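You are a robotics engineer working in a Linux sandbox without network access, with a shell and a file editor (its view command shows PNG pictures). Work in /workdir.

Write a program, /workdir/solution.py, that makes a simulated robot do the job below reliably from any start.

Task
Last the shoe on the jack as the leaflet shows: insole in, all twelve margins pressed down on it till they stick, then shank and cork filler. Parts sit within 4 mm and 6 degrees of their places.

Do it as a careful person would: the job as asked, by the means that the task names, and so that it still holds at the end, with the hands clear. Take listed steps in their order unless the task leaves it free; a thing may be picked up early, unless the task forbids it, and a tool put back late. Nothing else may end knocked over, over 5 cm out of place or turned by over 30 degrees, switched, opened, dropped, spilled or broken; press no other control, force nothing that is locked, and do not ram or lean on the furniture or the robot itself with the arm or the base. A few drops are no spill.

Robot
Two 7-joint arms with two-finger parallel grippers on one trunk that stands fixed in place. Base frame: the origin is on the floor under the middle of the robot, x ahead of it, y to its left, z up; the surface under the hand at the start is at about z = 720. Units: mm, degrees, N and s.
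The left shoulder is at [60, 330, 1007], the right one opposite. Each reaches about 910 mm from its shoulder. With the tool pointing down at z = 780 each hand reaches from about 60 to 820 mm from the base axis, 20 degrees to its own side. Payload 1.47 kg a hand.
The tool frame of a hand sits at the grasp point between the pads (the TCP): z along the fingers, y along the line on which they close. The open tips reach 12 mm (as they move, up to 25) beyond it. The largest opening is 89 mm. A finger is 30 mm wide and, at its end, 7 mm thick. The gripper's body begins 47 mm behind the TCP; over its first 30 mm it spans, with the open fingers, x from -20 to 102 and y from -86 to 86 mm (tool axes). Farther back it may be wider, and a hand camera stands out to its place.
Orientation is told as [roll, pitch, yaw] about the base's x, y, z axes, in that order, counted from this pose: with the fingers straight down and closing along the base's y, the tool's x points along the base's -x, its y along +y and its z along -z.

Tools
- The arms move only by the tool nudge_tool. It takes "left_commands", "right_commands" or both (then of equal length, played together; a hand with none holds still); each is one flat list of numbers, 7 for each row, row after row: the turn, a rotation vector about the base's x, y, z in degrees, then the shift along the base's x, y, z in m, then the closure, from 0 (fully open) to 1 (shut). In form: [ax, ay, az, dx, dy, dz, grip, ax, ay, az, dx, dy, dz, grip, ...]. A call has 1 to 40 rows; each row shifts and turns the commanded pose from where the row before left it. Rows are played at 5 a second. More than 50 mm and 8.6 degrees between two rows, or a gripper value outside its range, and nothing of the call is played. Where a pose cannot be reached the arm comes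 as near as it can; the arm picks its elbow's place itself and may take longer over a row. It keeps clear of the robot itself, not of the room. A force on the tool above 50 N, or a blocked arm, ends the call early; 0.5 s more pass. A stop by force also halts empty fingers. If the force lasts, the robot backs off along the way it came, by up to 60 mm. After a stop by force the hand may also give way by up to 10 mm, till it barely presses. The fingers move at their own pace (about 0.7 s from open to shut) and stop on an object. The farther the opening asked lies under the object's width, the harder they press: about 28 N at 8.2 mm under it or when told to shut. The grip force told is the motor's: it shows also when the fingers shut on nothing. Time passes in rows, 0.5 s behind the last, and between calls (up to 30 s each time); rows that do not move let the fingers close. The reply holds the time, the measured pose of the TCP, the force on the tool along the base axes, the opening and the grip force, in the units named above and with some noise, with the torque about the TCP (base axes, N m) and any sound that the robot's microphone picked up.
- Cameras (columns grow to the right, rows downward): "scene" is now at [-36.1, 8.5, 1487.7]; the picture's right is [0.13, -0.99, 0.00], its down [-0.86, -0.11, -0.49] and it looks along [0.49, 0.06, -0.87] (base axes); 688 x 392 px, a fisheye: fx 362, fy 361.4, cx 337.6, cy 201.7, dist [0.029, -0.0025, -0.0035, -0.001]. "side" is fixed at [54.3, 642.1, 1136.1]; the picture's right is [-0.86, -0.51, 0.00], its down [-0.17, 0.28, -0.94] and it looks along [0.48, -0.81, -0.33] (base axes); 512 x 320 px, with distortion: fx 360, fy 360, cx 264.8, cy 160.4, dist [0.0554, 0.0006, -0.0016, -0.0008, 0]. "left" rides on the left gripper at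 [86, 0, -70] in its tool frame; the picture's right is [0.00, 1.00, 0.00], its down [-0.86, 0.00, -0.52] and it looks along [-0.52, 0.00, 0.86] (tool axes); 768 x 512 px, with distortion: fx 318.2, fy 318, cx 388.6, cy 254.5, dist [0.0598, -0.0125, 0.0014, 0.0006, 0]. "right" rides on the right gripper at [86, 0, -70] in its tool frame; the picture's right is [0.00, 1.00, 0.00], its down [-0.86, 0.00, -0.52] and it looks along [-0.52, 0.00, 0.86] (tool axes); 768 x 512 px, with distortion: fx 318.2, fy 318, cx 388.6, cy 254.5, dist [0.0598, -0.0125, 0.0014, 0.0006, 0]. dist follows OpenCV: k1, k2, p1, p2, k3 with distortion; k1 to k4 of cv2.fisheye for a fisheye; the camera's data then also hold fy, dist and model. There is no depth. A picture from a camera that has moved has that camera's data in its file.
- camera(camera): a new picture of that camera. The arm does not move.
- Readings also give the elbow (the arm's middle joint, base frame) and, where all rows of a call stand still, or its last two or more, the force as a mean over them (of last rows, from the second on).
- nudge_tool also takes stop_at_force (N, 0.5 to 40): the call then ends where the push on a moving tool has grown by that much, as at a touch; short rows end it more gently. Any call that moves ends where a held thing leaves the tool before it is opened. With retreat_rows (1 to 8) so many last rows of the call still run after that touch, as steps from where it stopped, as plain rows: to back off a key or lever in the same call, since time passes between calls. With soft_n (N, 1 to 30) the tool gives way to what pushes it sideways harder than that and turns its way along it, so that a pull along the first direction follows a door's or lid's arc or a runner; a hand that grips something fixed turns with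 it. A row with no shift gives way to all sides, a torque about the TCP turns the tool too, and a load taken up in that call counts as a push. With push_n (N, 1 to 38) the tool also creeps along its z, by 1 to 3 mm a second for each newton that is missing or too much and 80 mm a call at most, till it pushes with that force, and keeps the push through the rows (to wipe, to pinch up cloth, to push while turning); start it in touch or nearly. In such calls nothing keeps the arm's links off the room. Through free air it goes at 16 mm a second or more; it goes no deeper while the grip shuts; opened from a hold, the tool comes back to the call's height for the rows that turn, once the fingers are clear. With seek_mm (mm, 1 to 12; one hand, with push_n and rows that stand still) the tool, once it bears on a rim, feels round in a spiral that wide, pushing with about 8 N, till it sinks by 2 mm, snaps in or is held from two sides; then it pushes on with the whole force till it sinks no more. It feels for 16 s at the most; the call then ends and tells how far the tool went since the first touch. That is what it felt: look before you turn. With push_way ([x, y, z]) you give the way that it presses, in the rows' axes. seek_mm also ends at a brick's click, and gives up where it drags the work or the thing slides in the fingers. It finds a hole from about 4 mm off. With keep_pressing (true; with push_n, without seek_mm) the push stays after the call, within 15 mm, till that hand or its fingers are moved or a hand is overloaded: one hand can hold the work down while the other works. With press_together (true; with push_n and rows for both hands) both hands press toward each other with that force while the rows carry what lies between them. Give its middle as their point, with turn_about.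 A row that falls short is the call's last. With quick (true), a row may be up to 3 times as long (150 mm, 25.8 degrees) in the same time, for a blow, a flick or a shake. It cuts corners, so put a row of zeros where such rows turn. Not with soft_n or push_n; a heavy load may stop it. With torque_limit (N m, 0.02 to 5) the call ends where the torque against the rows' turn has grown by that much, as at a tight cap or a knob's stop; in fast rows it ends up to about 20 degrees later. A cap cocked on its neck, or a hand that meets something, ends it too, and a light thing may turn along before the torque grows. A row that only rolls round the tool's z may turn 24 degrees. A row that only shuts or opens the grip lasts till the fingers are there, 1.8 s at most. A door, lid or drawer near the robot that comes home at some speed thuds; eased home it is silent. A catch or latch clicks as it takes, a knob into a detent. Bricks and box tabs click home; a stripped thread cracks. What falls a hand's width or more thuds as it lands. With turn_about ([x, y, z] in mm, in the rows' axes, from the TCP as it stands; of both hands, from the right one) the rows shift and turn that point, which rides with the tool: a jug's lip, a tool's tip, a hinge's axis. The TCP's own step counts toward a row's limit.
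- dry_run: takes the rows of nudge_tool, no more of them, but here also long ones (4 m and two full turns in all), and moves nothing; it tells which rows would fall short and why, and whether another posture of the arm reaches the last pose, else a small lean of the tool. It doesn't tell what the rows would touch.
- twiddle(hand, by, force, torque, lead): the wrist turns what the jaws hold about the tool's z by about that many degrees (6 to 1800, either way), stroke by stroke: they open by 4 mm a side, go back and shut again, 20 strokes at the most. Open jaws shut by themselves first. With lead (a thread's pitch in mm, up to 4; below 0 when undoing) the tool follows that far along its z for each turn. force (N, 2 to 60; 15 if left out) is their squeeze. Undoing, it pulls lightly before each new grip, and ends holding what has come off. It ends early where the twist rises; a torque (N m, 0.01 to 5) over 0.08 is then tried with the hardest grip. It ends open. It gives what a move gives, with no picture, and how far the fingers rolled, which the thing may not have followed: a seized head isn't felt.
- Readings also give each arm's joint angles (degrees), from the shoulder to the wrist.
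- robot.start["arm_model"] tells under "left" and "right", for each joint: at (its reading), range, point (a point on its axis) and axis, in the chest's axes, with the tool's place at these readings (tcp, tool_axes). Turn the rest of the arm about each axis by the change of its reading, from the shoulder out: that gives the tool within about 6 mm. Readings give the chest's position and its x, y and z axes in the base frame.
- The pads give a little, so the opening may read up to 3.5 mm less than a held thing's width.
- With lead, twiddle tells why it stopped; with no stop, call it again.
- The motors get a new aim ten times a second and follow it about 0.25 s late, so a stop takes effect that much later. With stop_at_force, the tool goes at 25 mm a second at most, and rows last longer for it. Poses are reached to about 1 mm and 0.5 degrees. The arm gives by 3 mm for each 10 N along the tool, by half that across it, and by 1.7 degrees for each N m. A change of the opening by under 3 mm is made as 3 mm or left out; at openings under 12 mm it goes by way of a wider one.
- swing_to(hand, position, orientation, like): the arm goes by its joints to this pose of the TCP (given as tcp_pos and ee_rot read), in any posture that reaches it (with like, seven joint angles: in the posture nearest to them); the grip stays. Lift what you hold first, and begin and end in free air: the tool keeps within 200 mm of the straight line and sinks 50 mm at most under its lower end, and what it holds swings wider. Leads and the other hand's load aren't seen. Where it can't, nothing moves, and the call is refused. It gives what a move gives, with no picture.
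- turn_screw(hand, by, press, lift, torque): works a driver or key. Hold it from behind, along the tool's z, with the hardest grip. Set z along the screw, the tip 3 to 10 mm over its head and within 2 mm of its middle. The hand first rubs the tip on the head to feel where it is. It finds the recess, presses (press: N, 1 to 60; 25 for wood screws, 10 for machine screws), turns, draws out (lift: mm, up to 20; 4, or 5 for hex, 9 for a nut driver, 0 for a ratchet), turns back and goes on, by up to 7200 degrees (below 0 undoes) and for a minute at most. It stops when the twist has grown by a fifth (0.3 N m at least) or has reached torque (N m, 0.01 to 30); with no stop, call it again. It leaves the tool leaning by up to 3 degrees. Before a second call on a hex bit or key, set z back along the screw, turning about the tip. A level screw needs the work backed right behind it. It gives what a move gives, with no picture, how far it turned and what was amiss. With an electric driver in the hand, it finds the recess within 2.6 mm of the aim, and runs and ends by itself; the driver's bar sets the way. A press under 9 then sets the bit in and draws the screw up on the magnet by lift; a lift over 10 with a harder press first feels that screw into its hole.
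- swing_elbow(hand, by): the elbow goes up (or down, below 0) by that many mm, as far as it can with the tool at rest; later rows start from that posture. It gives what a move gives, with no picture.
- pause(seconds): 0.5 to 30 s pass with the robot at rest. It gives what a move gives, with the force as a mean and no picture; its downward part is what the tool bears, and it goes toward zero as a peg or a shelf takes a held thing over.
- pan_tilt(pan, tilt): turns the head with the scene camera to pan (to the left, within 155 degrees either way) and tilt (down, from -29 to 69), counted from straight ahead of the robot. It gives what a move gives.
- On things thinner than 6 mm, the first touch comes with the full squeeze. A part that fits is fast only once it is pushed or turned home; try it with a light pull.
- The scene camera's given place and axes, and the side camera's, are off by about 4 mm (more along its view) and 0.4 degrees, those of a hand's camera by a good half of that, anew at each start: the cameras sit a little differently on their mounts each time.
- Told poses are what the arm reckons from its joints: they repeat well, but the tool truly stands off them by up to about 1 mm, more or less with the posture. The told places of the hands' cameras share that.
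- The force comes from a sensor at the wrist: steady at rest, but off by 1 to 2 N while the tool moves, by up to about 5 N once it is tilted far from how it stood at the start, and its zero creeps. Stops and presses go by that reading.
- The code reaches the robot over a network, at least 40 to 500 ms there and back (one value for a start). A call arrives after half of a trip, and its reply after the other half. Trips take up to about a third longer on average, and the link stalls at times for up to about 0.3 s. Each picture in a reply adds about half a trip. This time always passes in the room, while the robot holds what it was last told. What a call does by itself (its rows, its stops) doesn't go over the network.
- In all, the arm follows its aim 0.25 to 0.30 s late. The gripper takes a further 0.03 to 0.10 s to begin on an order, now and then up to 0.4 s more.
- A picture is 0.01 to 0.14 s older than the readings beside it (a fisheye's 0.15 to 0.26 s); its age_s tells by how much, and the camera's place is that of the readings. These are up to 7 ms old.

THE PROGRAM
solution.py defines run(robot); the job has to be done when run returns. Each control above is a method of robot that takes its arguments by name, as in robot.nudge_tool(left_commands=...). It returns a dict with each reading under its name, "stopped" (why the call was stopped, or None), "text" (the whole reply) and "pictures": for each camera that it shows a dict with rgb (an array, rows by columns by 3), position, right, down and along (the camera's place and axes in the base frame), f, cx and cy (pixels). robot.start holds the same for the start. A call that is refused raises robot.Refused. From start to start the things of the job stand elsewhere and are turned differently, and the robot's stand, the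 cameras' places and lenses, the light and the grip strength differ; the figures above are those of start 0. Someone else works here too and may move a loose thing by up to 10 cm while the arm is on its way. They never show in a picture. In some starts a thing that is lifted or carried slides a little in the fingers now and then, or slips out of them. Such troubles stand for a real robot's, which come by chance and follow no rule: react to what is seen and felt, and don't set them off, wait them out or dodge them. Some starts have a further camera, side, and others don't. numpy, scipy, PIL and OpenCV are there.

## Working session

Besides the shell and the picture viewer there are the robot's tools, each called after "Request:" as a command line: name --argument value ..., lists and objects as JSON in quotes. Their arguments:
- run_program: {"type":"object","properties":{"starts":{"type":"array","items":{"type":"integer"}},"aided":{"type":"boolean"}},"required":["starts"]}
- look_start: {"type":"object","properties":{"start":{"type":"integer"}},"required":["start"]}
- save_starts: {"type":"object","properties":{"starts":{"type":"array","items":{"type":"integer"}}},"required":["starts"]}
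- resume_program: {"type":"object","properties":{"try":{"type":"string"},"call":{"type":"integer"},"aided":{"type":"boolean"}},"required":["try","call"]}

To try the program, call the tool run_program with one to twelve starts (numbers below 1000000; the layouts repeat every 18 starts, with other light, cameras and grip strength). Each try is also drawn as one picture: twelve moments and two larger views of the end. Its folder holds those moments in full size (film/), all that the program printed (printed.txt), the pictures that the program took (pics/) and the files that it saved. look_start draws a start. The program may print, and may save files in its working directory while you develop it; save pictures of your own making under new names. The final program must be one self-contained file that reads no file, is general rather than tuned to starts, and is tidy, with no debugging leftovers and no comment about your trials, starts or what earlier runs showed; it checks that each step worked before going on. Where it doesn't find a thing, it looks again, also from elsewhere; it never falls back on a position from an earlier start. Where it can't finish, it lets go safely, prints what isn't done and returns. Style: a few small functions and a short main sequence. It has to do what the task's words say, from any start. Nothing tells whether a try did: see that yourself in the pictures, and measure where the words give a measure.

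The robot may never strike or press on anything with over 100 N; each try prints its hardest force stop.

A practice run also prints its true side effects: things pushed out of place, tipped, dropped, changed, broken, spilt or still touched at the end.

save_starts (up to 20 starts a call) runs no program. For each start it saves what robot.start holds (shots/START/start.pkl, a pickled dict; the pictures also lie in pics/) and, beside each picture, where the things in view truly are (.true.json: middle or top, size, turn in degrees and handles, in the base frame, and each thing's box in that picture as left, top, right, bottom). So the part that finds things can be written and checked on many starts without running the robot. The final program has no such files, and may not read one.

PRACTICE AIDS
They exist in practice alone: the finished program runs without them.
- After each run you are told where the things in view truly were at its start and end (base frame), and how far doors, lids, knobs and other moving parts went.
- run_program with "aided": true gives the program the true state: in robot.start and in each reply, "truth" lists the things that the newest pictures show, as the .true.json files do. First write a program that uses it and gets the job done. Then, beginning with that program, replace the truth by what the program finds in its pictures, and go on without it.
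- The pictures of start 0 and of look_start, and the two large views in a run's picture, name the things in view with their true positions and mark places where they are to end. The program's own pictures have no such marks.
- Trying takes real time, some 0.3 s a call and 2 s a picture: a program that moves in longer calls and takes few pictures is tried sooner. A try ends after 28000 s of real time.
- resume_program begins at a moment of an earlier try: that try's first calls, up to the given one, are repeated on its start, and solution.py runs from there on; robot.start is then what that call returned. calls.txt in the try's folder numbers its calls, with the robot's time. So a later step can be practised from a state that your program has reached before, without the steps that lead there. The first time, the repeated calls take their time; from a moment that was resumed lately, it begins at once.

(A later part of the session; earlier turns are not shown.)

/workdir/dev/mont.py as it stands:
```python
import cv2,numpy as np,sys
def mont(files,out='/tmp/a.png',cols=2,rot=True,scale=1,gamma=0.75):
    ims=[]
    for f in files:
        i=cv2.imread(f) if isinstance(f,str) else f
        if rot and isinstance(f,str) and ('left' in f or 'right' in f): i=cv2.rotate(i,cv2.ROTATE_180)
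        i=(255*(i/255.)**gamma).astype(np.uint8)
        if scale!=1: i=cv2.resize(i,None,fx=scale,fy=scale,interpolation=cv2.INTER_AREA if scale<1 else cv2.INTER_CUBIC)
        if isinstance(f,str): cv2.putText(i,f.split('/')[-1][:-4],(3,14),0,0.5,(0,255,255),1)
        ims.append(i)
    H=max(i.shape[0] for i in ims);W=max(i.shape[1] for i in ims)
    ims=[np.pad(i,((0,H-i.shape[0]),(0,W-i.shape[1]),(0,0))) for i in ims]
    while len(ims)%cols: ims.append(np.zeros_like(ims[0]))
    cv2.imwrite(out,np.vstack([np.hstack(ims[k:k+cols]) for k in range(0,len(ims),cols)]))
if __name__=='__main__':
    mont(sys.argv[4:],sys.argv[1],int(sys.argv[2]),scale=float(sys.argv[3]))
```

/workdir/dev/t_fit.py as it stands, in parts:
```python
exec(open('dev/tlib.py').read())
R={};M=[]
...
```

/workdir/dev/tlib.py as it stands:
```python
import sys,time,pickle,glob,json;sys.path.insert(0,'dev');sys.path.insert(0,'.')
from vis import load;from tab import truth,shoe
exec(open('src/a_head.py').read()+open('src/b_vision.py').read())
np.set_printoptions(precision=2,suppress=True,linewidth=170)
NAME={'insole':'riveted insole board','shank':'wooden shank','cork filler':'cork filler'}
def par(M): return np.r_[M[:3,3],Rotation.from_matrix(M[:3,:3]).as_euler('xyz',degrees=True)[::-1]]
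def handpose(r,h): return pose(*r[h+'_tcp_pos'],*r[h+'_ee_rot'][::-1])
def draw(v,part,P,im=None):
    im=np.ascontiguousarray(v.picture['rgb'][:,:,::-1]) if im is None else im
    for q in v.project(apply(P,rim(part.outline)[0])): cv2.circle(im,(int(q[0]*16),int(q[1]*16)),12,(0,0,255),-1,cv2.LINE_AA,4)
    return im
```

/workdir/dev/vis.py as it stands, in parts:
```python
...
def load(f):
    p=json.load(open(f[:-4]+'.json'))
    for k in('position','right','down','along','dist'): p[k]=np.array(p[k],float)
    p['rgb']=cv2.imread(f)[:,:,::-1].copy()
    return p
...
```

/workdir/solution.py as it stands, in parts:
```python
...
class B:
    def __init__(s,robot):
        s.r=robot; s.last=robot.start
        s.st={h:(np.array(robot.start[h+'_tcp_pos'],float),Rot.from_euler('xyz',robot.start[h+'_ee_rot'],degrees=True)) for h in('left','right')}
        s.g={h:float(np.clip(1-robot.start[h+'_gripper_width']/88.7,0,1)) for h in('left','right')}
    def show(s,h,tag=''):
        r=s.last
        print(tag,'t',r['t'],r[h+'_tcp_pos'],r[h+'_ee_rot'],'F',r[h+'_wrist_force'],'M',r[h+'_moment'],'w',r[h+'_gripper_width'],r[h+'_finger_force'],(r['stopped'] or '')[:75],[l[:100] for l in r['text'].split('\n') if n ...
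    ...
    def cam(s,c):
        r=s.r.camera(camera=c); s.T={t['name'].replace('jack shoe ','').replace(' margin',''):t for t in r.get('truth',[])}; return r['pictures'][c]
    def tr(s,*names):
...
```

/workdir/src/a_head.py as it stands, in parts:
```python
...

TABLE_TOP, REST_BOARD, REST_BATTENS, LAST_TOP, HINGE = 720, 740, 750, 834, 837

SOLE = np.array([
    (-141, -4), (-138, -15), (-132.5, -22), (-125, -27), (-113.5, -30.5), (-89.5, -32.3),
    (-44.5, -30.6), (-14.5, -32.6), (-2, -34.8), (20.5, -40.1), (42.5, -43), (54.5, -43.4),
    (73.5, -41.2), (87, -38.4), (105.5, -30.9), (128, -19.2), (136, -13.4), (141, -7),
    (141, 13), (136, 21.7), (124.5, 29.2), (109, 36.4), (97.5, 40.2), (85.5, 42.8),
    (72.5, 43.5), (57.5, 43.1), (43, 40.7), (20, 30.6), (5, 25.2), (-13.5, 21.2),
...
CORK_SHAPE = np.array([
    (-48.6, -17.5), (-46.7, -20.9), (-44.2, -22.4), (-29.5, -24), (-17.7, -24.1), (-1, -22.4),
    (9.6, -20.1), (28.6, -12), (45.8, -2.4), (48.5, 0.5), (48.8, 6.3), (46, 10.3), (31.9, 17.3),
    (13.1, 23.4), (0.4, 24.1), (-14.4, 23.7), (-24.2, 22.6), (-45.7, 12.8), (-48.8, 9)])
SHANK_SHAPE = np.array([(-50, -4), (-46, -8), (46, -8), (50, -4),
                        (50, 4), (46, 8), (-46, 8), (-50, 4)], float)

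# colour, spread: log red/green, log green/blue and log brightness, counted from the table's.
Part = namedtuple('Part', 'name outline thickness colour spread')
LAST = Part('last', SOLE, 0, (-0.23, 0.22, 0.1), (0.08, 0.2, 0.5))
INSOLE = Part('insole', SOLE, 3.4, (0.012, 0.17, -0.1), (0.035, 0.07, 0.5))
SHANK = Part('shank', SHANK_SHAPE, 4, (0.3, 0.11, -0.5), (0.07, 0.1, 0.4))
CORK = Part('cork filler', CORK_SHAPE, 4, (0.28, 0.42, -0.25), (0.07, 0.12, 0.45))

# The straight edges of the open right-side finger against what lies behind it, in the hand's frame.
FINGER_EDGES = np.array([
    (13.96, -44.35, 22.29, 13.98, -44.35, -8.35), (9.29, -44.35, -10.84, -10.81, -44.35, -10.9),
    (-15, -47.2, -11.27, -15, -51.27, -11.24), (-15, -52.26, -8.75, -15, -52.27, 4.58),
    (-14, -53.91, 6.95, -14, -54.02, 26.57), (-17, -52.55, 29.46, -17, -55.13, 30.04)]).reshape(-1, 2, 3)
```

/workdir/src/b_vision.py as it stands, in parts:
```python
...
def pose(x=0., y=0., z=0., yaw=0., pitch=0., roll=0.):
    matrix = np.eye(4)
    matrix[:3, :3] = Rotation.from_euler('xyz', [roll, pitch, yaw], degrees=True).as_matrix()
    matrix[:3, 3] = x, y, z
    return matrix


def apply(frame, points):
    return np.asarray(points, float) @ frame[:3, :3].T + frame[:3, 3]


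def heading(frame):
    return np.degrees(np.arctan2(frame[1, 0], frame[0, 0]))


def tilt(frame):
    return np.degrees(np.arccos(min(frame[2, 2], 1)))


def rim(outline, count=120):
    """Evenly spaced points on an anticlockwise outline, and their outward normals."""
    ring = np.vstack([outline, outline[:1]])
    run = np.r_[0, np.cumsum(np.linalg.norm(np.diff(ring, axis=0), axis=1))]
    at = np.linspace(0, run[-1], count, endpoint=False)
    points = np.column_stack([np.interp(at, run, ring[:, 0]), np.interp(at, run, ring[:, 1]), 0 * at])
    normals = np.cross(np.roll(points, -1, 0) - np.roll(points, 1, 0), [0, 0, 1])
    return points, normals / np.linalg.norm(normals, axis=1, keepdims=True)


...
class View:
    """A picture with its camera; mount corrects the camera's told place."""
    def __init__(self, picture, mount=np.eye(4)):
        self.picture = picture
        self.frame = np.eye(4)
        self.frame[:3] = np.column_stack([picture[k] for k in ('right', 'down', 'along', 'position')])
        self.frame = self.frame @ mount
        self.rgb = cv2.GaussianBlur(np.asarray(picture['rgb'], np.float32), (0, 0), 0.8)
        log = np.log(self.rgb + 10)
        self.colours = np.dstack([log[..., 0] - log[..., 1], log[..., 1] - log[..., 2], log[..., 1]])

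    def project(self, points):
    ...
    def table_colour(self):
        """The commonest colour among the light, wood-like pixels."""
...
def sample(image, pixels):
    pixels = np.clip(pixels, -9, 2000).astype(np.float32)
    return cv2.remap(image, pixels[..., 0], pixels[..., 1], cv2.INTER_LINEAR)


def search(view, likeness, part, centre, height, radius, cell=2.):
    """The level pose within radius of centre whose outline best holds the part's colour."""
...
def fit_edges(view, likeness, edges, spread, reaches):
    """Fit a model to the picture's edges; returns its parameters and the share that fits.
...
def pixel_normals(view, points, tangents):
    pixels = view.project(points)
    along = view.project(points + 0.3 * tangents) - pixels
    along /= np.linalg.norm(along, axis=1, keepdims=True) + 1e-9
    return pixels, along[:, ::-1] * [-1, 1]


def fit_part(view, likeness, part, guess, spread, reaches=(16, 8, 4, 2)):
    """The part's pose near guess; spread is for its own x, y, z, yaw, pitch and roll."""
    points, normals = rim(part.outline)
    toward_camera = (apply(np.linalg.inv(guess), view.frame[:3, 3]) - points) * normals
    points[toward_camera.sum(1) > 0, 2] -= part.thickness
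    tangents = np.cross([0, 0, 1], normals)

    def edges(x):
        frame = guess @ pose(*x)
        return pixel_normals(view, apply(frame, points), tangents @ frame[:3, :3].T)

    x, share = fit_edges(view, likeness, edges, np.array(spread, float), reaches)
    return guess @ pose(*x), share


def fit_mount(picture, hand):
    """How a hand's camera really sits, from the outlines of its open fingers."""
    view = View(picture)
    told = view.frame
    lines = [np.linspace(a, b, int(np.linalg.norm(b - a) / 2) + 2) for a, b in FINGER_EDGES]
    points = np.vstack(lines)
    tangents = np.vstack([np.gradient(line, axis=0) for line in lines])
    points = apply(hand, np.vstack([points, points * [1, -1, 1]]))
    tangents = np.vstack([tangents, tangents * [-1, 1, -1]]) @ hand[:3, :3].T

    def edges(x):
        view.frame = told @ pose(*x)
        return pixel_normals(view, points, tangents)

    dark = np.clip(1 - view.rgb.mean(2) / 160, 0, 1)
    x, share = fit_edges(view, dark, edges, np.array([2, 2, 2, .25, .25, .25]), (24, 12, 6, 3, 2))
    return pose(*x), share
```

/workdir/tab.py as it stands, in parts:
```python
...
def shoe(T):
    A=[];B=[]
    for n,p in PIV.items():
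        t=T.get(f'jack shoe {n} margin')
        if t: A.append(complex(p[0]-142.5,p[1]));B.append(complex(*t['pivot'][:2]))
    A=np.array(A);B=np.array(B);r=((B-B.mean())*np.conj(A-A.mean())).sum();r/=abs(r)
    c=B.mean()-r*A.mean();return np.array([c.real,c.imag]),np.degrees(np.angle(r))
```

```bash
cd /workdir
python3 - <<'EOF'
import re
s=open('src/a_head.py').read()
a=s.index('# colour, spread');b=s.index('# The straight edges')
s=s[:a]+'''# colour, spread: log red/green, log green/blue and log brightness, counted from the table's.
# dots: (x, y, z, radius) of rivets or holes.  grip: (x, y, depth of the fingertips, yaw, width).
Part = namedtuple('Part', 'name outline dots thickness colour spread grip')
LAST = Part('last', SOLE, (), 0, (-0.23, 0.22, 0.1), (0.08, 0.2, 0.5), None)
INSOLE = Part('insole', SOLE, ((-72, -3.3, 1.2, 2.4), (-2, -3.3, 1.2, 2.4)), 3.4,
              (0.012, 0.17, -0.1), (0.035, 0.07, 0.5), (-26, -4.7, 5.5, -3, 56))
SHANK = Part('shank', SHANK_SHAPE, ((-35, 0, 0, 2.75), (35, 0, 0, 2.75)), 4,
             (0.3, 0.11, -0.5), (0.07, 0.1, 0.4), (0, 0, 4.5, 0, 16))
CORK = Part('cork filler', CORK_SHAPE, (), 4,
            (0.28, 0.42, -0.25), (0.07, 0.12, 0.45), (-7, 0, 4.5, 3, 47))
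SHANK_PLACE, CORK_PLACE = (-37, -3.3, 4), (72.8, 0.2, 4)

# The margins in the leaflet's order: the middle of the hinge and its heading, inward to its left.
MARGINS = (
    {'toe tip': (142.5, 3, 90), 'inner toe': (111.6, 36, 157.6), 'outer toe': (111.6, -30, 26)},
    {'inner ball': (50.5, 44, 190.4), 'outer ball': (51.6, -45, 0.6),
     'inner waist': (-19.5, 27, 184), 'outer waist': (-19.5, -36, -7.5)},
    {'inner quarter': (-83.5, 31, 175.4), 'outer quarter': (-83.8, -33, -0.6),
     'inner heel corner': (-126.5, 28, 207.3), 'outer heel corner': (-126.5, -27, -28.1),
     'heel back': (-142.8, 0, -90)})

'''+s[b:]
s=s.replace("LAST_TOP, HINGE = 720, 740, 750, 834, 837","LAST_TOP, HINGE = 720, 740, 750, 834, 837\nTRAVEL_HEIGHT, LOOK_HEIGHT, OPEN = 925, 1030, 88.7")
open('src/a_head.py','w').write(s)
s=open('src/b_vision.py').read()
a=s.index('def fit_part');b=s.index('def fit_mount')
s=s[:a]+'''def fit_part(view, likeness, part, guess, spread, reaches=(16, 8, 4, 2)):
    """The part's pose near guess; spread is for its own x, y, z, yaw, pitch and roll."""
    camera = apply(np.linalg.inv(guess), view.frame[:3, 3])
    points, normals = rim(part.outline) if part.outline is not None else np.zeros((2, 0, 3))
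    points[((camera - points) * normals).sum(1) > 0, 2] -= part.thickness
    tangents = np.cross([0, 0, 1], normals)
    for *centre, radius in part.dots:
        axis = (camera - centre) / np.linalg.norm(camera - centre) if centre[2] else [0, 0, 1]
        ring = np.cross(axis, rim(np.array([(1, 0), (0, 1), (-1, 0), (0, -1)]), 12)[0])
        ring /= np.linalg.norm(ring, axis=1, keepdims=True)
        points = np.vstack([points, centre + radius * ring])
        tangents = np.vstack([tangents, np.cross(ring, axis)])

    def edges(x):
        frame = guess @ pose(*x)
        return pixel_normals(view, apply(frame, points), tangents @ frame[:3, :3].T)

    x, share = fit_edges(view, likeness, edges, np.array(spread, float), reaches)
    return guess @ pose(*x), share


'''+s[b:]
s=s.replace("def rim(",'''def wrap(angle, period=360):
    return (angle + period / 2) % period - period / 2


def raised(frame, by):
    return pose(z=by) @ frame


def at_height(frame, z):
    return raised(frame, z - frame[2, 3])


def rim(''',1)
open('src/b_vision.py','w').write(s)
EOF
cat > src/c_motion.py <<'EOF'


# ---------------------------------------------------------------- motion

class Unfinished(Exception):
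    """A step that could not be done."""


def finger_length(opening):
    """How far the fingertips reach beyond the TCP."""
    return np.interp(opening, [0, 17, 35, 53, 71, OPEN], [25, 25.3, 24.4, 22.3, 18.4, 12])


class Hand:
    def __init__(self, robot, side):
        self.robot, self.side, self.reading = robot, side, robot.start
        self.sign = 1 if side == 'left' else -1
        self.shoulder = np.array([60, 330 * self.sign])
        self.opening = OPEN
        self.mount, self.table_colour = np.eye(4), None

    def read(self, name):
        return self.reading[f'{self.side}_{name}']

    def frame(self):
        return pose(*self.read('tcp_pos'), *self.read('ee_rot')[::-1])

    def coordinates(self, frame):
        """Position, yaw, pitch and roll, with the yaw within the range that the wrist can turn."""
        roll, pitch, yaw = Rotation.from_matrix(frame[:3, :3]).as_euler('xyz', degrees=True)
        middle = 105 * self.sign
        return np.r_[frame[:3, 3], middle + wrap(yaw - middle), pitch, roll]

    def rows(self, targets, step, turn):
        rows, here = [], self.frame()
        for target in targets:
            start, end = self.coordinates(here), self.coordinates(target)
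            count = max(np.linalg.norm((end - start)[:3]) / step, abs(end - start)[3:].sum() / turn, 1)
            for point in np.linspace(start, end, int(np.ceil(count)) + 1)[1:]:
                there = pose(*point)
                rotation = Rotation.from_matrix(there[:3, :3] @ here[:3, :3].T).as_rotvec(degrees=True)
                rows.append([*rotation, *(there - here)[:3, 3] / 1000])
                here = there
        return rows

    def commands(self, rows):
        return {f'{self.side}_commands': [float(v) for row in rows for v in (*row, 1 - self.opening / OPEN)]}

    def reaches(self, *targets):
        return 'every row is in reach' in self.robot.dry_run(**self.commands(self.rows(targets, 2000, 100)))

    def move(self, *targets, step=45, rest=0, **options):
        """Go through the targets by step mm a row, then stand for rest rows. False if stopped."""
        rows = self.rows(targets, step, 8) + [[0] * 6] * rest
        for first in range(0, len(rows), 40):
            self.reading = self.robot.nudge_tool(**self.commands(rows[first:first + 40]), **options)
            if self.reading['stopped']:
                return False
        return True

    def travel(self, target, step=45):
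        """Go up, across above the shoe, and down to the target."""
        here = self.frame()
        height = max(here[2, 3], target[2, 3], TRAVEL_HEIGHT)
        return self.move(at_height(here, height), at_height(target, height), target, step=step)

    def feel(self, target, step=4, force=4):
        """Go slowly to the target; False if something is touched on the way."""
        return self.move(target, step=step, stop_at_force=force)

    def grip(self, opening):
        self.opening = min(max(opening, 0), OPEN)
        self.move(rest=2)

    def press(self, force):
        """Press down for a while; the height of the shut fingertips' middle."""
        self.move(rest=10, push_n=force, push_way=[0, 0, -1])
        return apply(self.frame(), [0, 0, -finger_length(0)])[2]

    def park(self):
        home = pose(330, 350 * self.sign, 1060)
        if np.linalg.norm((self.frame() - home)[:3, 3]) > 10:
            self.travel(home)

    def view(self):
        return View(self.robot.camera(camera=self.side)['pictures'][self.side], self.mount)

    def look_from(self, spot, height, yaw=0):
        """A view with the camera right above the spot and the TCP at that height."""
        yaw = self.sign * max(self.sign * wrap(yaw), -20)
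        self.opening = OPEN
        self.travel(pose(*spot[:2], height, yaw) @ pose(x=86))
        return self.view()

    def likeness(self, view, part):
        return view.likeness(self.table_colour + part.colour, part.spread)

    def calibrate(self, shoe):
        """Learn the camera's mount and the table's colour from pictures beside the shoe."""
        for along in (-60, 0, -120):
            view = self.look_from(apply(shoe, [along, 110 * self.sign, 0]), LOOK_HEIGHT)
            mount, share = fit_mount(view.picture, self.frame())
            if share > 0.6:
                self.mount, self.table_colour = mount, view.table_colour()
                return
        raise Unfinished(f'the {self.side} camera does not show its fingers')
EOF
cat > src/d_task.py <<'EOF'


# ---------------------------------------------------------------- finding things

class Bench:
    """The robot's hands and what is known of the shoe."""

    def __init__(self, robot):
        self.robot = robot
        self.hands = [Hand(robot, 'left'), Hand(robot, 'right')]
        self.shoe = None
        self.shoe_top = HINGE + 23

    def use(self, hand):
        """Make way for this hand and get its camera ready."""
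        for other in self.hands:
            if other is not hand:
                other.park()
        if hand.table_colour is None:
            hand.calibrate(self.shoe)
        return hand

    def hands_by_distance(self, frame):
        """The hand on the side of the shoe where the frame lies comes first."""
        return self.hands if (np.linalg.inv(self.shoe) @ frame)[1, 3] > 20 else self.hands[::-1]

    def overview(self, part, centre, height, radius):
        """Where the head's camera sees the part, roughly."""
        for hand in self.hands:
            hand.park()
        view = View(self.robot.camera(camera='scene')['pictures']['scene'])
        likeness = view.likeness(view.table_colour() + part.colour, part.spread)
        return search(view, likeness, part, centre, height, radius)


def find_shoe(bench):
    for pan, tilt_down in ((None, None), (0, 58), (-25, 50), (25, 50)):
        if pan is not None:
            bench.robot.pan_tilt(pan=pan, tilt=tilt_down)
        score, bench.shoe = bench.overview(LAST, (500, 0), LAST_TOP, 400)
        if score < 0.25:
            continue
        hand = bench.use(bench.hands[0])
        view = hand.look_from(apply(bench.shoe, [-110, 0, 0]), LOOK_HEIGHT, heading(bench.shoe))
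        guess = search(view, hand.likeness(view, LAST), LAST, bench.shoe[:2, 3], LAST_TOP, 60)[1]
        view = hand.look_from(apply(guess, [-115, 0, 0]), 950, heading(guess))
        bench.shoe, share = fit_part(view, hand.likeness(view, LAST), LAST, guess, (4, 4, .01, 3, .01, .01))
        if share > 0.5:
            return
    raise Unfinished('the last was not found')


def recognise(hand, view, part, centre):
    """The part's pose in a view from above, on whichever level it lies, or None."""
    likeness = hand.likeness(view, part)
    best, best_share = None, 0.55
    for level in (REST_BATTENS, TABLE_TOP, HINGE):
        score, guess = search(view, likeness, part, centre, level + part.thickness, 200)
        if score > 0.2:
            found, share = fit_part(view, likeness, part, guess, (4, 4, 4, 4, 2, 2), (8, 4, 3, 2))
            if share > best_share:
                best, best_share = found, share
        if best_share > 0.8:
            break
    return best


def locate(bench, part, near=None):
    """Look for the part where it was last, where the head sees it, then round the jack."""
    def places():
        if near is not None:
            yield near
        yield bench.overview(part, bench.shoe[:2, 3], REST_BATTENS + part.thickness, 330)[1]
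        for along in (0, -170, 120):
            for across in (-130, 130):
                yield bench.shoe @ pose(along, across)

    for place in places():
        hand = bench.use(bench.hands_by_distance(place)[0])
        outward = bench.shoe[:2, 1] * 35 * hand.sign
        view = hand.look_from(place[:2, 3] + outward - [100, 0], LOOK_HEIGHT)
        found = recognise(hand, view, part, place[:2, 3])
        if found is not None:
            if part is SHANK and abs(wrap(heading(found) - heading(bench.shoe))) > 90:
                return found @ pose(yaw=180)
            return found
    raise Unfinished(f'the {part.name} was not found')


def refit(hand, part, guess, spread=(3, 3, 2, 3, 2, 2)):
    """The part's pose from a new picture if it still lies about there, else None."""
    view = hand.view()
    found, share = fit_part(view, hand.likeness(view, part), part, guess, spread)
    return found if share > 0.35 else None


def offset(frame, place):
    """How far the frame is from the place: sideways, upward and in heading."""
    error = np.linalg.inv(place) @ frame
    return np.linalg.norm(error[:2, 3]), error[2, 3], abs(heading(error))


# ---------------------------------------------------------------- picking and placing

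def grip_frame(part, turn):
    """The hand's frame in the part's, for a grip from the heel (turn 0) or from the toe (180)."""
    x, y, depth, yaw, width = part.grip
    return pose(x, y, finger_length(width) - depth, yaw + turn)


def clearance(bench, frame, opening):
    """The gap between the shoe's outline and those parts of the gripper that go below its top."""
    knuckle = np.interp(opening, [8, 30, 64, OPEN], [56, 65, 78.5, 86])
    corners = [(-9, knuckle, 40), (9, knuckle, 40), (-37, 52, 47), (37, 52, 47), (-105, 22, 65),
               (60, 35, 80), (-15, opening / 2 + 8, -25), (15, opening / 2 + 8, -25)]
    points = apply(frame, [(x, y * side, z) for x, y, z in corners for side in (-1, 1)])
    low = apply(np.linalg.inv(bench.shoe), points[points[:, 2] < bench.shoe_top])
    return min((-cv2.pointPolygonTest(np.float32(SOLE), (x, y), True) for x, y, _ in low), default=99)


def choose_grip(bench, part, found, place):
    """A hand and a grip with which both the part and its place are in reach."""
    for hand in bench.hands_by_distance(found):
        bench.use(hand)
        for lean in (0, -12):
            for turn in (0, 180):
                grip = grip_frame(part, turn)
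                pick, put = found @ grip, place @ grip
                if hand.reaches(*(frame @ pose(yaw=-4 * hand.sign) for frame in (
                        at_height(pick, TRAVEL_HEIGHT), pick, at_height(put, TRAVEL_HEIGHT), put))):
                    return hand, grip
    raise Unfinished(f'the {part.name} is out of reach')


def drag(hand, spot, shift):
    """Set the shut fingertips on the spot and slide what lies there by the shift."""
    touch = spot @ pose(z=finger_length(0))
    hand.opening = 0
    hand.travel(at_height(touch, TRAVEL_HEIGHT))
    if hand.feel(raised(touch, 6)) and not hand.feel(raised(touch, -5), step=1, force=2):
        hand.press(5)
        hand.move(pose(*shift) @ hand.frame(), step=3, push_n=5, push_way=[0, 0, -1])
    hand.move(at_height(hand.frame(), TRAVEL_HEIGHT), step=25)


def make_room(bench, hand, part, found, grip):
    """Slide the part away from the jack if the gripper would not fit; the distance slid."""
    needed, limit = (11, 28) if part is INSOLE else (8, 35)
    away = bench.shoe[:3, 1] * np.sign((np.linalg.inv(bench.shoe) @ found)[1, 3])
    gaps = [clearance(bench, pose(*away * d) @ found @ grip, part.grip[4] + 7) for d in range(limit)]
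    if gaps[0] >= needed - 3:
        return 0
    distance = next((d for d, gap in enumerate(gaps) if gap >= needed + 2), limit)
    spot = pose(*found[:3, 3], heading(found @ grip))
    if part is INSOLE:
        spot = pose(*apply(found, [-15, -12, 0]), heading(spot))
    elif abs(found[2, 3] - part.thickness - REST_BATTENS) < 5:
        spot = pose(*apply(found, [74 if part is SHANK else -74, 0, 0])[:2], REST_BOARD, heading(spot))
    drag(hand, spot, away * distance)
    return distance


def pick(bench, part, place, near=None):
    """Take the part; the hand, and the part's pose in that hand."""
    slid = 0
    for _ in range(6):
        near = found = locate(bench, part, near)
        if tilt(found) < 5:
            found = pose(*found[:3, 3], heading(found))
        hand, grip = choose_grip(bench, part, found, place)
        if slid < 20:
            distance = make_room(bench, hand, part, found, grip)
            slid += distance
            if distance:
                continue
        width = part.grip[4]
        hand.opening = width + 7
        hand.travel(at_height(found @ grip, TRAVEL_HEIGHT))
        seen = refit(hand, part, found) if hand.feel(raised(found @ grip, 25), step=5) else None
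        if seen is None or offset(seen, found)[0] > 6:
            continue
        if tilt(seen) < 5:
            seen = pose(*seen[:3, 3], heading(seen))
        if not hand.feel(seen @ grip, step=2, force=3):
            if offset(hand.frame(), seen @ grip)[1] > 3:
                continue
        hand.grip(width - 9)
        hand.move(raised(hand.frame(), 20), step=5)
        if abs(hand.read('gripper_width') - width) < 4:
            held = refit(hand, part, hand.frame() @ np.linalg.inv(grip))
            if held is not None:
                return hand, np.linalg.inv(hand.frame()) @ held
        hand.feel(raised(seen @ grip, 1), step=2)
        hand.grip(width + 7)
    raise Unfinished(f'the {part.name} could not be picked up')


def put(hand, part, held, place, heights):
    """Bring the held part down over its place and let it go; False if it was lost on the way."""
    width = part.grip[4]
    hand.travel(at_height(place @ np.linalg.inv(held), TRAVEL_HEIGHT), step=25)
    for height in heights:
        seen = refit(hand, part, hand.frame() @ held) if hand.read('gripper_width') > width - 5 else None
        if seen is None:
            return False
        held = np.linalg.inv(hand.frame()) @ seen
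        if not hand.feel(raised(place @ np.linalg.inv(held), height), step=4 if height > heights[-1] else 1, force=2):
            break
    hand.grip(width + 6)
    hand.move(at_height(hand.frame(), TRAVEL_HEIGHT), step=15)
    return True


# ---------------------------------------------------------------- the job

def insert_insole(bench):
    place = bench.shoe @ pose(z=INSOLE.thickness)
    near = None
    for _ in range(4):
        hand, held = pick(bench, INSOLE, place, near)
        if put(hand, INSOLE, held, place, (35, 12)):
            hand.look_from(apply(place, [-115, 0, 0]), 950, heading(place))
            seen = refit(hand, INSOLE, place)
            if seen is not None and offset(seen, place)[0] < 3.5 and tilt(seen) < 2:
                return seen
        near = hand.frame()
    raise Unfinished('the insole is not seated')


def fold(hand, hinge, shoe):
    """Sweep one margin inward with the shut fingertips and press it onto the insole."""
    across = wrap(heading(hinge) - heading(shoe), 180)
    yaw = heading(shoe) + (across if abs(across) < 45 else 0)
    yaw = hand.sign * max(hand.sign * yaw, -20)
    toward = hinge[:2, 3] - hand.shoulder
    axis = np.array([toward[1], -toward[0], 0]) / np.linalg.norm(toward)
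    for lean in (0, 8, 14, 20, 26):
        tool = pose(yaw=yaw)
        tool[:3, :3] = Rotation.from_rotvec(axis * lean, degrees=True).as_matrix() @ tool[:3, :3]
        corners = apply(tool, [(x, y, -finger_length(0)) for x in (-15, 15) for y in (-7, 7)])
        contact = np.average(corners, 0, np.exp(corners[:, 2].min() - corners[:, 2]))
        outside = -17 - ((corners - contact) @ hinge[:3, 1]).max()
        path = [pose(*apply(hinge, [0, n, h]) - contact) @ tool
                for n, h in ((outside, 35), (outside, 12), (outside + 17, 12), (9, 6), (9, 35))]
        if hand.reaches(pose(*-12 * np.cross(axis, [0, 0, 1])) @ path[0], *path):
            break
    else:
        return False
    hand.opening = 0
    hand.move(raised(hand.frame(), max(path[0][2, 3] - hand.frame()[2, 3], 0)), path[0])
    if hand.move(*path[1:4], step=5, stop_at_force=8):
        hand.press(10)
    hand.move(path[4], step=15)
    return True


def standing_margins(hand, shoe, margins):
    """The margins beside which the insole still shows."""
    middle = np.mean([x for x, _, _ in margins.values()])
    view = hand.look_from(apply(shoe, [max(middle - 70, -115), 0, 0]), 930, heading(shoe))
    likeness = hand.likeness(view, INSOLE)
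    patch = np.array([[(t, n, 3) for t in range(-6, 7, 2)] for n in range(8, 13)])
    shown = {name: sample(likeness, view.project(apply(hinge_frame(shoe, margin), patch))).mean()
             for name, margin in margins.items()}
    return [name for name in margins if shown[name] > 0.15]


def hinge_frame(shoe, margin):
    return shoe @ pose(*margin[:2], HINGE - LAST_TOP, margin[2])


def last_margins(bench):
    for margins in MARGINS:
        standing = list(margins)
        for _ in range(3):
            for name in standing:
                hinge = hinge_frame(bench.shoe, margins[name])
                if not any(fold(bench.use(hand), hinge, bench.shoe) for hand in bench.hands[::-1]):
                    raise Unfinished(f'the {name} margin is out of reach')
            standing = standing_margins(bench.use(bench.hands[1]), bench.shoe, margins)
            if not standing:
                break
        else:
            raise Unfinished(f'margins that do not stick: {", ".join(standing)}')
    bench.shoe_top = HINGE + 4


def find_rivets(bench, insole):
    """The seated insole's pose, measured afresh by its rivets."""
    hand = bench.use(bench.hands[1])
    for along in (-60, -90, -30):
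        view = hand.look_from(apply(insole, [along, 0, 0]), 900, heading(insole))
        found, share = fit_part(view, hand.likeness(view, INSOLE), INSOLE._replace(outline=None),
                                insole, (2, 2, .01, .4, .01, .01), (10, 5, 3, 2))
        if share > 0.5:
            return found
    raise Unfinished('the rivets were not found')


def lay_filler(bench, part, place):
    near = None
    for _ in range(4):
        hand, held = pick(bench, part, place, near)
        if put(hand, part, held, place, (12, 0)):
            hand.grip(0)
            touch = pose(*place[:3, 3], heading(hand.frame())) @ pose(z=finger_length(0))
            hand.feel(raised(touch, 8))
            hand.feel(raised(touch, -3), step=1, force=1.5)
            hand.press(5)
            hand.look_from(apply(place, [-30, 0, 0]), 920, heading(place))
            seen = refit(hand, part, place)
            if seen is not None and offset(seen, place)[0] < 2.5 and offset(seen, place)[2] < 3 and tilt(seen) < 3:
                return
        near = hand.frame()
    raise Unfinished(f'the {part.name} is not in its place')


def run(robot):
    bench = Bench(robot)
    try:
        find_shoe(bench)
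        insole = insert_insole(bench)
        last_margins(bench)
        insole = find_rivets(bench, at_height(pose(*insole[:3, 3], heading(insole)), LAST_TOP + INSOLE.thickness))
        lay_filler(bench, SHANK, insole @ pose(*SHANK_PLACE))
        lay_filler(bench, CORK, insole @ pose(*CORK_PLACE))
    except Unfinished as reason:
        print('Not done:', reason)
    for hand in bench.hands:
        hand.park()
EOF
cat > dev/hook.py <<'EOF'


# ================= dev hook
import pickle as _pk
np.set_printoptions(precision=1,suppress=True,linewidth=200)
_NAME={'insole':'riveted insole board','shank':'wooden shank','cork filler':'cork filler'}
_S=dict(n=0,truth={},t=0,fits=[])
def _par(M): return np.r_[M[:3,3],Rotation.from_matrix(M[:3,:3]).as_euler('xyz',degrees=True)[::-1]]
class _R:
    def __init__(s,r): s._r=r; s.start=r.start; s.Refused=r.Refused
    def __getattr__(s,k):
        f=getattr(s._r,k)
        def g(**kw):
            _S['n']+=1;r=f(**kw)
            if k=='camera': _S['pic']=_S['n']
            if r.get('truth'): _S['truth']={t['name']:t for t in r['truth']}
            if k=='nudge_tool':
                h='left' if 'left_commands' in kw else 'right';_S['t']=r['t']
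                if r['stopped'] or 'push_n' in kw or 'sound' in r['text'].lower() or 'heard' in r['text'].lower():
                    ex=[l[:90] for l in r['text'].split('\n') if not l.startswith(('t:','left','right','chest','head','stop'))]
                    print(' ',_S['n'],'t',r['t'],h,r[h+'_tcp_pos'],r[h+'_ee_rot'],'F',r[h+'_wrist_force'],'w',r[h+'_gripper_width'],(r['stopped'] or '')[11:70].replace('the force on the tool changed by as m','touch'),ex or '')
            return r
        return g
def _wrap(name,show):
    f=globals()[name]
    def g(*a,**k):
        r=f(*a,**k);show(r,*a,**k);return r
    globals()[name]=g
def _fit(r,view,like,part,guess,*a):
    P,s=r;t=_S['truth'].get(_NAME.get(part.name));e=''
    if t:
        top=t['centre'][2]+(-0.3 if part.name=='insole' else 2)
        e=f"err {_par(np.linalg.inv(pose(*t['centre'][:2],top,t['yaw']))@P)[:4]} tilt {t['tilt']}"
    print(_S['n'],'fit',part.name,_par(P),'share %.2f'%s,e)
    _S['fits'].append(dict(pic=_S['pic'],part=part.name,rivets=part.outline is None,frame=view.frame,guess=guess,P=P,share=s,truth=_S['truth'],args=a))
_wrap('fit_part',_fit)
_wrap('fit_mount',lambda r,*a:print(_S['n'],'mount',_par(r[0]),round(r[1],2)))
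_wrap('search',lambda r,v,l,p,c,h,*a:print(_S['n'],'search',p.name,h,round(r[0],2),_par(r[1])[[0,1,3]]))
_wrap('make_room',lambda r,b,h,p,f,g:print(_S['n'],'room',p.name,round(clearance(b,f@g,p.grip[4]+7),1),'slid',r))
_wrap('choose_grip',lambda r,*a:print(_S['n'],'grip',r[0].side,_par(r[1])))
_wrap('pick',lambda r,b,p,*a:print(_S['n'],'picked',p.name,'w',r[0].read('gripper_width'),_par(r[1])))
_wrap('put',lambda r,h,p,held,place,*a:print(_S['n'],'put',p.name,r,'place',_par(place)))
_wrap('standing_margins',lambda r,*a:print(_S['n'],'standing',r,{k[10:-7]:v['now'] for k,v in _S['truth'].items() if 'now' in v and k[10:-7] in a[2]}))
_run=run
def run(robot):
    import sys,io,contextlib
    with open('log.txt','w') as f,contextlib.redirect_stdout(f):
        try: _run(_R(robot))
        finally: _pk.dump(_S['fits'],open('fits.pkl','wb'))
    print([l for l in open('log.txt') if 'Not done' in l])
EOF
cat > dev/build.sh <<'EOF'
#!/bin/bash
cd /workdir; cat src/a_head.py src/b_vision.py src/c_motion.py src/d_task.py $1 > solution.py; python3 -c "import ast;ast.parse(open('solution.py').read())"
EOF
bash dev/build.sh dev/hook.py
```

```text
(no output)
```

Request:
run_program --starts '[0]' --aided true

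```text
start 0: the program ran to its end; ended at 138 s after 77 calls; force stops 0; side effects: none; picture: runs/014_start0/film.png
truly, at the start (base frame, mm): riveted insole board middle [416.0, 131.0, 754.0], turned -17.0 degrees; wooden shank middle [392.0, -185.0, 752.0], turned 19.0 degrees; cork filler middle [531.0, -137.0, 752.0], turned 19.0 degrees; jack shoe inner waist margin middle [443.0, 8.0, 848.0], turned to 102.0 degrees (shut 0.0, open 102.0); jack shoe inner ball margin middle [512.0, 22.0, 849.0], turned to 102.0 degrees (shut 0.0, open 102.0); jack shoe inner quarter margin middle [379.0, 9.0, 847.0], turned to 102.0 degrees (shut 0.0, open 102.0); jack shoe inner heel corner margin middle [334.0, 6.0, 847.0], turned to 102.0 degrees (shut 0.0, open 102.0); jack shoe inner toe margin middle [575.0, 14.0, 847.0], turned to 102.0 degrees (shut 0.0, open 102.0); jack shoe heel back margin middle [316.0, -25.0, 847.0], turned to 102.0 degrees (shut 0.0, open 102.0); jack shoe outer waist margin middle [443.0, -65.0, 847.0], turned to 102.0 degrees (shut 0.0, open 102.0); jack shoe outer quarter margin middle [378.0, -61.0, 846.0], turned to 102.0 degrees (shut 0.0, open 102.0); jack shoe outer heel corner margin middle [334.0, -55.0, 847.0], turned to 102.0 degrees (shut 0.0, open 102.0); insole rest middle [416.0, 131.0, 735.0], turned -17.0 degrees; jack shoe outer ball margin middle [514.0, -74.0, 848.0], turned to 102.0 degrees (shut 0.0, open 102.0); jack shoe toe tip margin middle [608.0, -22.0, 846.0], turned to 102.0 degrees (shut 0.0, open 102.0); jack shoe outer toe margin middle [575.0, -58.0, 847.0], turned to 102.0 degrees (shut 0.0, open 102.0)
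truly, at the end (base frame, mm): riveted insole board middle [463.0, -26.0, 838.0], turned -1.0 degrees; wooden shank middle [392.0, -185.0, 752.0], turned 19.0 degrees; cork filler middle [531.0, -137.0, 752.0], turned 19.0 degrees; jack shoe outer quarter margin middle [378.0, -61.0, 846.0], turned to 102.0 degrees (shut 0.0, open 102.0); jack shoe outer heel corner margin middle [334.0, -55.0, 847.0], turned to 102.0 degrees (shut 0.0, open 102.0); jack shoe outer waist margin middle [442.0, -66.0, 846.0], turned to 110.8 degrees (shut 0.0, open 102.0); jack shoe heel back margin middle [316.0, -25.0, 847.0], turned to 102.0 degrees (shut 0.0, open 102.0); jack shoe outer ball margin middle [514.0, -74.0, 848.0], turned to 102.0 degrees (shut 0.0, open 102.0); filler rest middle [468.0, -159.0, 735.0], turned 19.0 degrees; insole rest middle [416.0, 131.0, 735.0], turned -17.0 degrees; jack shoe inner quarter margin middle [379.0, 9.0, 847.0], turned to 102.0 degrees (shut 0.0, open 102.0); jack shoe inner heel corner margin middle [334.0, 6.0, 847.0], turned to 102.0 degrees (shut 0.0, open 102.0); jack shoe inner waist margin middle [443.0, 9.0, 847.0], turned to 110.9 degrees (shut 0.0, open 102.0); jack shoe inner ball margin middle [512.0, 22.0, 849.0], turned to 102.0 degrees (shut 0.0, open 102.0); lasted black shoe middle [565.0, 590.0, 786.0], turned -90.0 degrees; jack shoe outer toe margin middle [575.0, -58.0, 847.0], turned to 102.1 degrees (shut 0.0, open 102.0)
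truly, parts that move: jack shoe inner waist margin turns from 0 (shut) to 102 (open) degrees: 102 at the start, 102 to 114 on the way, 110.9 at the end; jack shoe inner ball margin turns from 0 (shut) to 102 (open) degrees: 102 at the start, 102 to 102 on the way, 102 at the end; jack shoe inner quarter margin turns from 0 (shut) to 102 (open) degrees: 102 at the start, 102 to 102 on the way, 102 at the end; jack shoe inner heel corner margin turns from 0 (shut) to 102 (open) degrees: 102 at the start, 102 to 102 on the way, 102 at the end; jack shoe inner toe margin turns from 0 (shut) to 102 (open) degrees: 102 at the start, 102 to 102 on the way, 102 at the end; jack shoe heel back margin turns from 0 (shut) to 102 (open) degrees: 102 at the start, 102 to 102 on the way, 102 at the end; jack shoe outer waist margin turns from 0 (shut) to 102 (open) degrees: 102 at the start, 102 to 112.4 on the way, 110.8 at the end; jack shoe outer quarter margin turns from 0 (shut) to 102 (open) degrees: 102 at the start, 102 to 102 on the way, 102 at the end
['Not done: the insole could not be picked up\n']
```

```bash
cd /workdir; ls runs/014_start0 runs/014_start0/pics | tr '\n' ' '; head -40 runs/014_start0/log.txt
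```

```text
runs/014_start0: calls.txt film film.png fits.pkl log.txt pics printed.txt solution.py  runs/014_start0/pics: 000_left.json 000_left.png 000_right.json 000_right.png 000_scene.json 000_scene.png 000_side.json 000_side.png 003_scene.json 003_scene.png 005_left.json 005_left.png 008_left.json 008_left.png 010_left.json 010_left.png 013_scene.json 013_scene.png 015_left.json 015_left.png 021_left.json 021_left.png 026_left.json 026_left.png 029_left.json 029_left.png 031_left.json 031_left.png 037_left.json 037_left.png 038_left.json 038_left.png 043_right.json 043_right.png 045_right.json 045_right.png 050_right.json 050_right.png 054_right.json 054_right.png 059_right.json 059_right.png 063_right.json 063_right.png 068_right.json 068_right.png 072_right.json 072_right.png 077_right.json 077_right.png 081_right.json 081_right.png 086_right.json 086_right.png 089_right.json 089_right.png 094_right.json 094_right.png 3 search last 834 0.69 [456. -22.   0.]
5 mount [-0.5  0.6  0.2  0.3 -0.  -0.4] 0.77
7 search last 834 0.68 [462. -26.   0.]
9 fit last [463.3 -25.5 834.   -0.6  -0.    0. ] share 0.68 
11 search insole 753.4 0.77 [411.3 134.5 -20. ]
13 search insole 753.4 0.81 [415.3 130.5 -16. ]
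13 fit insole [416.2 130.  753.  -17.3  -0.   -0.3] share 0.98 err [ 0.4 -0.9 -0.7 -0.3] tilt 0
14 grip left [-26.   -4.7  16.1  -3.    0.    0. ]
14 room insole 52.5 slid 0
17 fit insole [416.8 131.1 753.1 -17.2  -0.3   0.4] share 0.81 err [ 0.8  0.3 -0.6 -0.2] tilt 0
21 fit insole [416.8 131.5 773.7 -17.4  -0.3   0. ] share 0.49 err [ 0.6  0.7 -0.  -0.4] tilt 0
21 picked insole w 56.0 [ 25.7   5.9 -15.3   2.6  -0.4  -0.2]
23 fit insole [463.6 -26.2 908.8  -1.3  -0.3   0.3] share 0.51 err [ 0.6  0.8  0.1 -0.3] tilt 0
25 fit insole [464.  -25.7 873.   -0.3   0.2   0.2] share 0.51 err [ 1.   0.3  0.3 -0.3] tilt 1
  26 t 51.0 left [438.0, -30.3, 876.7] [-0.5, 0.6, -2.8] F [0.1, -0.3, 0.9] w 56.0 row 16 (left hand): touchuc 
28 put insole True place [463.3 -25.5 837.4  -0.6  -0.    0. ]
31 fit insole [464.  -25.6 834.6  -0.5  -0.5   2.2] share 0.78 err [ 1.   0.5 -3.1  0.5] tilt 0
34 mount [-0.4 -1.3  2.6 -0.1  0.   0.1] 0.99
36 search insole 753.4 0.53 [451.7 -26.  172. ]
36 fit insole [447.  -25.2 753.2 171.1   1.4   0.6] share 0.24 err [-16.    0.6 -84.5 172.1] tilt 0
36 search insole 723.4 0.5 [447.7 -24.  168. ]
36 fit insole [443.1 -22.8 735.9 170.6   1.8  -0.9] share 0.33 err [ -19.9    2.9 -101.8  171.6] tilt 0
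36 search insole 840.4 0.8 [459.7 -26.    0. ]
36 fit insole [461.3 -24.5 833.3  -0.4  -0.2   1.3] share 0.84 err [-1.7  1.5 -4.4  0.6] tilt 0
37 grip right [-26.   -4.7  16.1  -3.    0.    0. ]
37 room insole 11.3 slid 0
40 fit insole [461.2 -24.9 835.9  -0.8   0.1   2.7] share 0.65 err [-1.8  1.1 -1.8  0.2] tilt 0
  41 t 74.9 right [435.3, -27.9, 875.0] [-0.1, 0.0, -3.5] F [-0.4, -0.5, 2.0] w 63.3 row 3 (right hand): touchuc 
43 search insole 753.4 0.51 [445.3 -26.5 168. ]
43 fit insole [437.6 -25.3 754.2 171.1  -0.3   0.8] share 0.21 err [-25.4   0.3 -83.5 172.1] tilt 0
43 search insole 723.4 0.48 [439.3 -22.5 168. ]
43 fit insole [431.2 -22.8 737.  170.7   0.8  -0.1] share 0.22 err [ -31.9    2.7 -100.7  171.7] tilt 0
43 search insole 840.4 0.79 [457.3 -24.5   0. ]
43 fit insole [461.2 -23.9 831.8  -0.5  -0.7   1.5] share 0.81 err [-1.9  2.1 -5.9  0.5] tilt 0
44 grip right [-26.   -4.7  16.1  -3.    0.    0. ]
44 room insole 10.7 slid 0
47 fit insole [461.2 -24.8 836.   -0.9   0.2   3. ] share 0.60 err [-1.8  1.1 -1.7  0.1] tilt 0
  48 t 86.5 right [435.4, -28.0, 874.2] [-0.4, 0.2, -3.5] F [-0.2, -0.5, 1.9] w 63.3 row 3 (right hand): touchuc 
50 search insole 753.4 0.52 [443.2 -27.9 168. ]
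50 fit insole [438.4 -25.4 754.4 171.2  -0.4   0.4] share 0.19 err [-24.6   0.2 -83.3 172.2] tilt 0
```

```bash
cd /workdir; cat > dev/ov.py <<'EOF'
exec(open('dev/tlib.py').read())
from mont import mont
def fits(run):
    F=pickle.load(open(f'runs/{run}/fits.pkl','rb'));pics=[f for f in sorted(glob.glob(f'runs/{run}/pics/*.png')) if '/000_' not in f and 'scene' not in f]
    J=[json.load(open(f[:-4]+'.json')) for f in pics]
    out=[]
    for f in F:
        c=[k for k,j in enumerate(J) if np.linalg.norm(np.array(j['position'])-f['frame'][:3,3])<9]
        if not c: continue
        f['file']=pics[min(c,key=lambda k:abs(int(pics[k].split('/')[-1][:3])-f['pic']))];out.append(f)
    return out
def viewof(f):
    v=View(load(f['file']));v.frame=f['frame'];return v
PARTS={p.name:p for p in(LAST,INSOLE,SHANK,CORK)}
if __name__=='__main__':
    F=fits(sys.argv[1]);ims=[]
    for n in sys.argv[3:]:
        f=[f for f in F if f['pic']<=int(n)][-1];v=viewof(f);im=draw(v,PARTS[f['part']],f['P'])
        for d in PARTS[f['part']].dots:
            q=v.project(apply(f['P'],d[:3]));cv2.drawMarker(im,(int(q[0]+.5),int(q[1]+.5)),(255,0,0),0,7)
        im=cv2.rotate(im,cv2.ROTATE_180);cv2.putText(im,f['file'][-13:],(3,14),0,.5,(0,255,255));ims.append(im)
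    mont(ims,cols=2,scale=float(sys.argv[2]))
EOF
python3 dev/ov.py 014_start0 1 9 21 25 31; sed -n 1,12p runs/014_start0/calls.txt | cut -c1-100
```

```text
1 2.4 s nudge_tool
2 4.1 s nudge_tool
3 4.4 s camera
4 8.4 s nudge_tool
5 8.7 s camera
6 11.0 s nudge_tool
7 11.2 s camera
8 14.0 s nudge_tool
9 14.3 s camera
10 18.2 s nudge_tool
11 18.5 s camera
12 21.2 s nudge_tool
```

View /tmp/a.png

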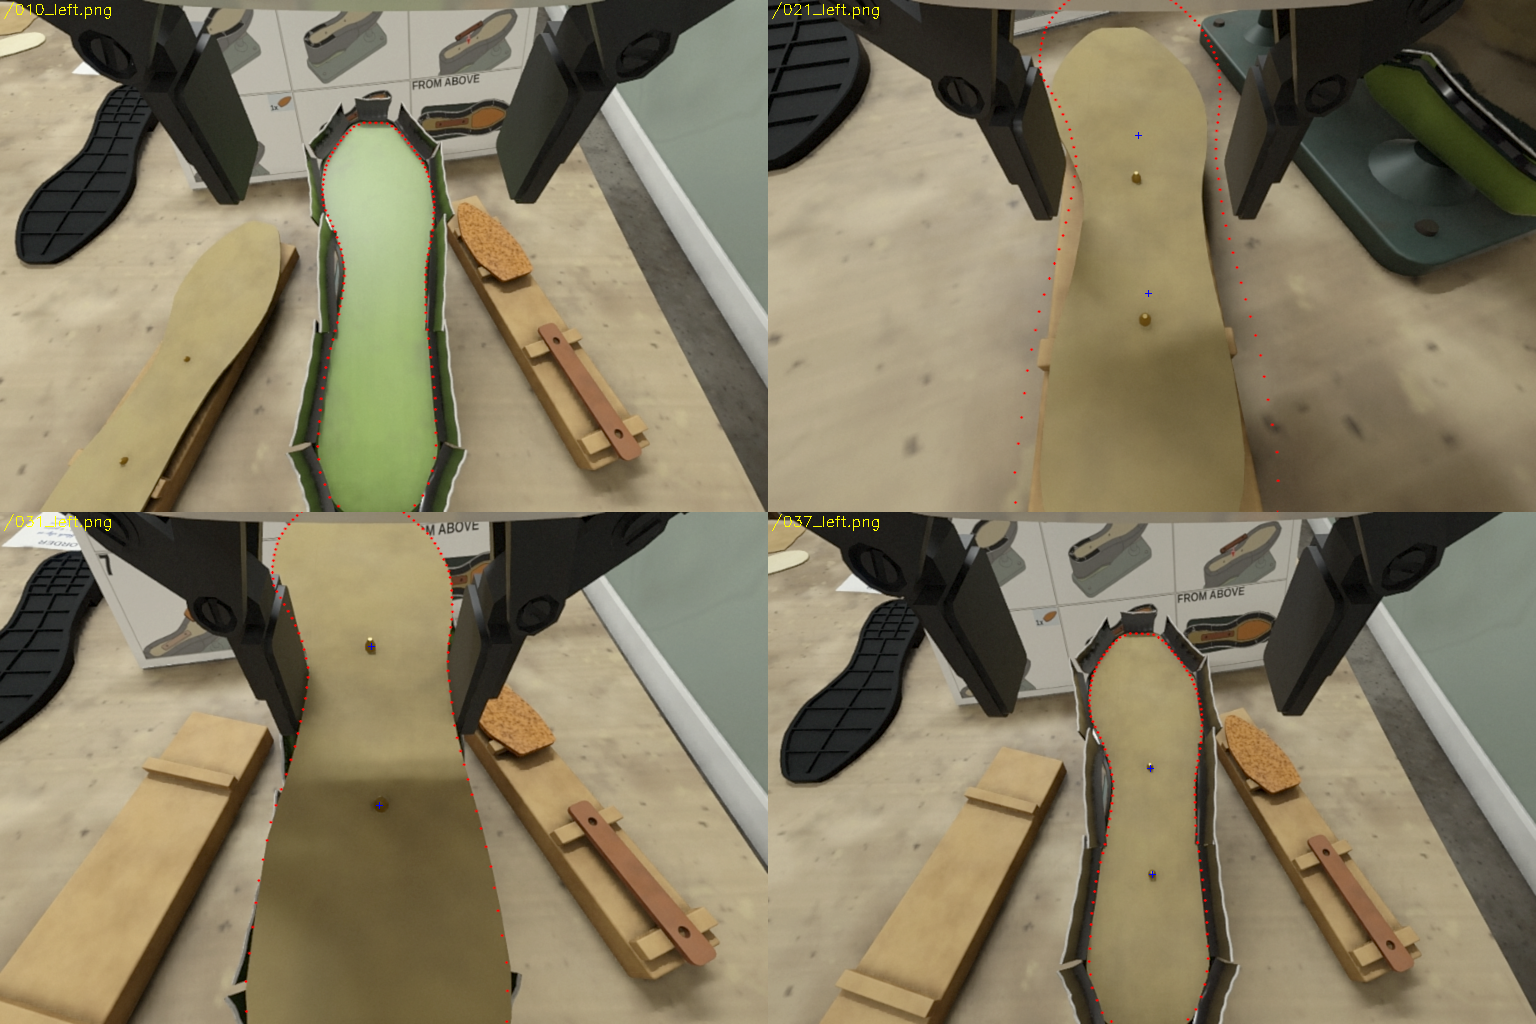

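```bash
cd /workdir; python3 - <<'EOF'
s=open('src/d_task.py').read()
s=s.replace("apply(guess, [-115, 0, 0]), 950","apply(guess, [-132, 0, 0]), 960").replace("apply(place, [-115, 0, 0]), 950","apply(place, [-132, 0, 0]), 960").replace("max(middle - 70, -115)","max(middle - 70, -132)")
s=s.replace("< 3.5 and tilt(seen) < 2:","< 3.5 and tilt(seen) < 4:")
open('src/d_task.py','w').write(s)
s=open('dev/hook.py').read()
s=s.replace("if k=='camera': _S['pic']=_S['n']","if k=='camera': _S['pic']=_S['n'];_S['k']=_S.get('k',-1)+1").replace("dict(pic=_S['pic'],","dict(pic=_S['pic'],k=_S['k'],")
s=s.replace("_S['n']+=1;r=f(**kw)","_S['n']+=k!='dry_run';r=f(**kw)").replace("(r['stopped'] or '')[11:70].replace('the force on the tool changed by as m','touch')","(r['stopped'] or '').replace('the force on the tool changed by as much as','touch'+' '*99)[11:110].strip()")
open('dev/hook.py','w').write(s)
s=open('dev/ov.py').read()
a=s.index("    F=pickle.load");b=s.index("def viewof")
s=s[:a]+'''    F=pickle.load(open(f'runs/{run}/fits.pkl','rb'));pics=[f for f in sorted(glob.glob(f'runs/{run}/pics/*.png')) if '/000_' not in f]
    for f in F: f['file']=pics[f['k']]
    return F
'''+s[b:]
open('dev/ov.py','w').write(s)
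EOF
bash dev/build.sh dev/hook.py
```

```text
(no output)
```

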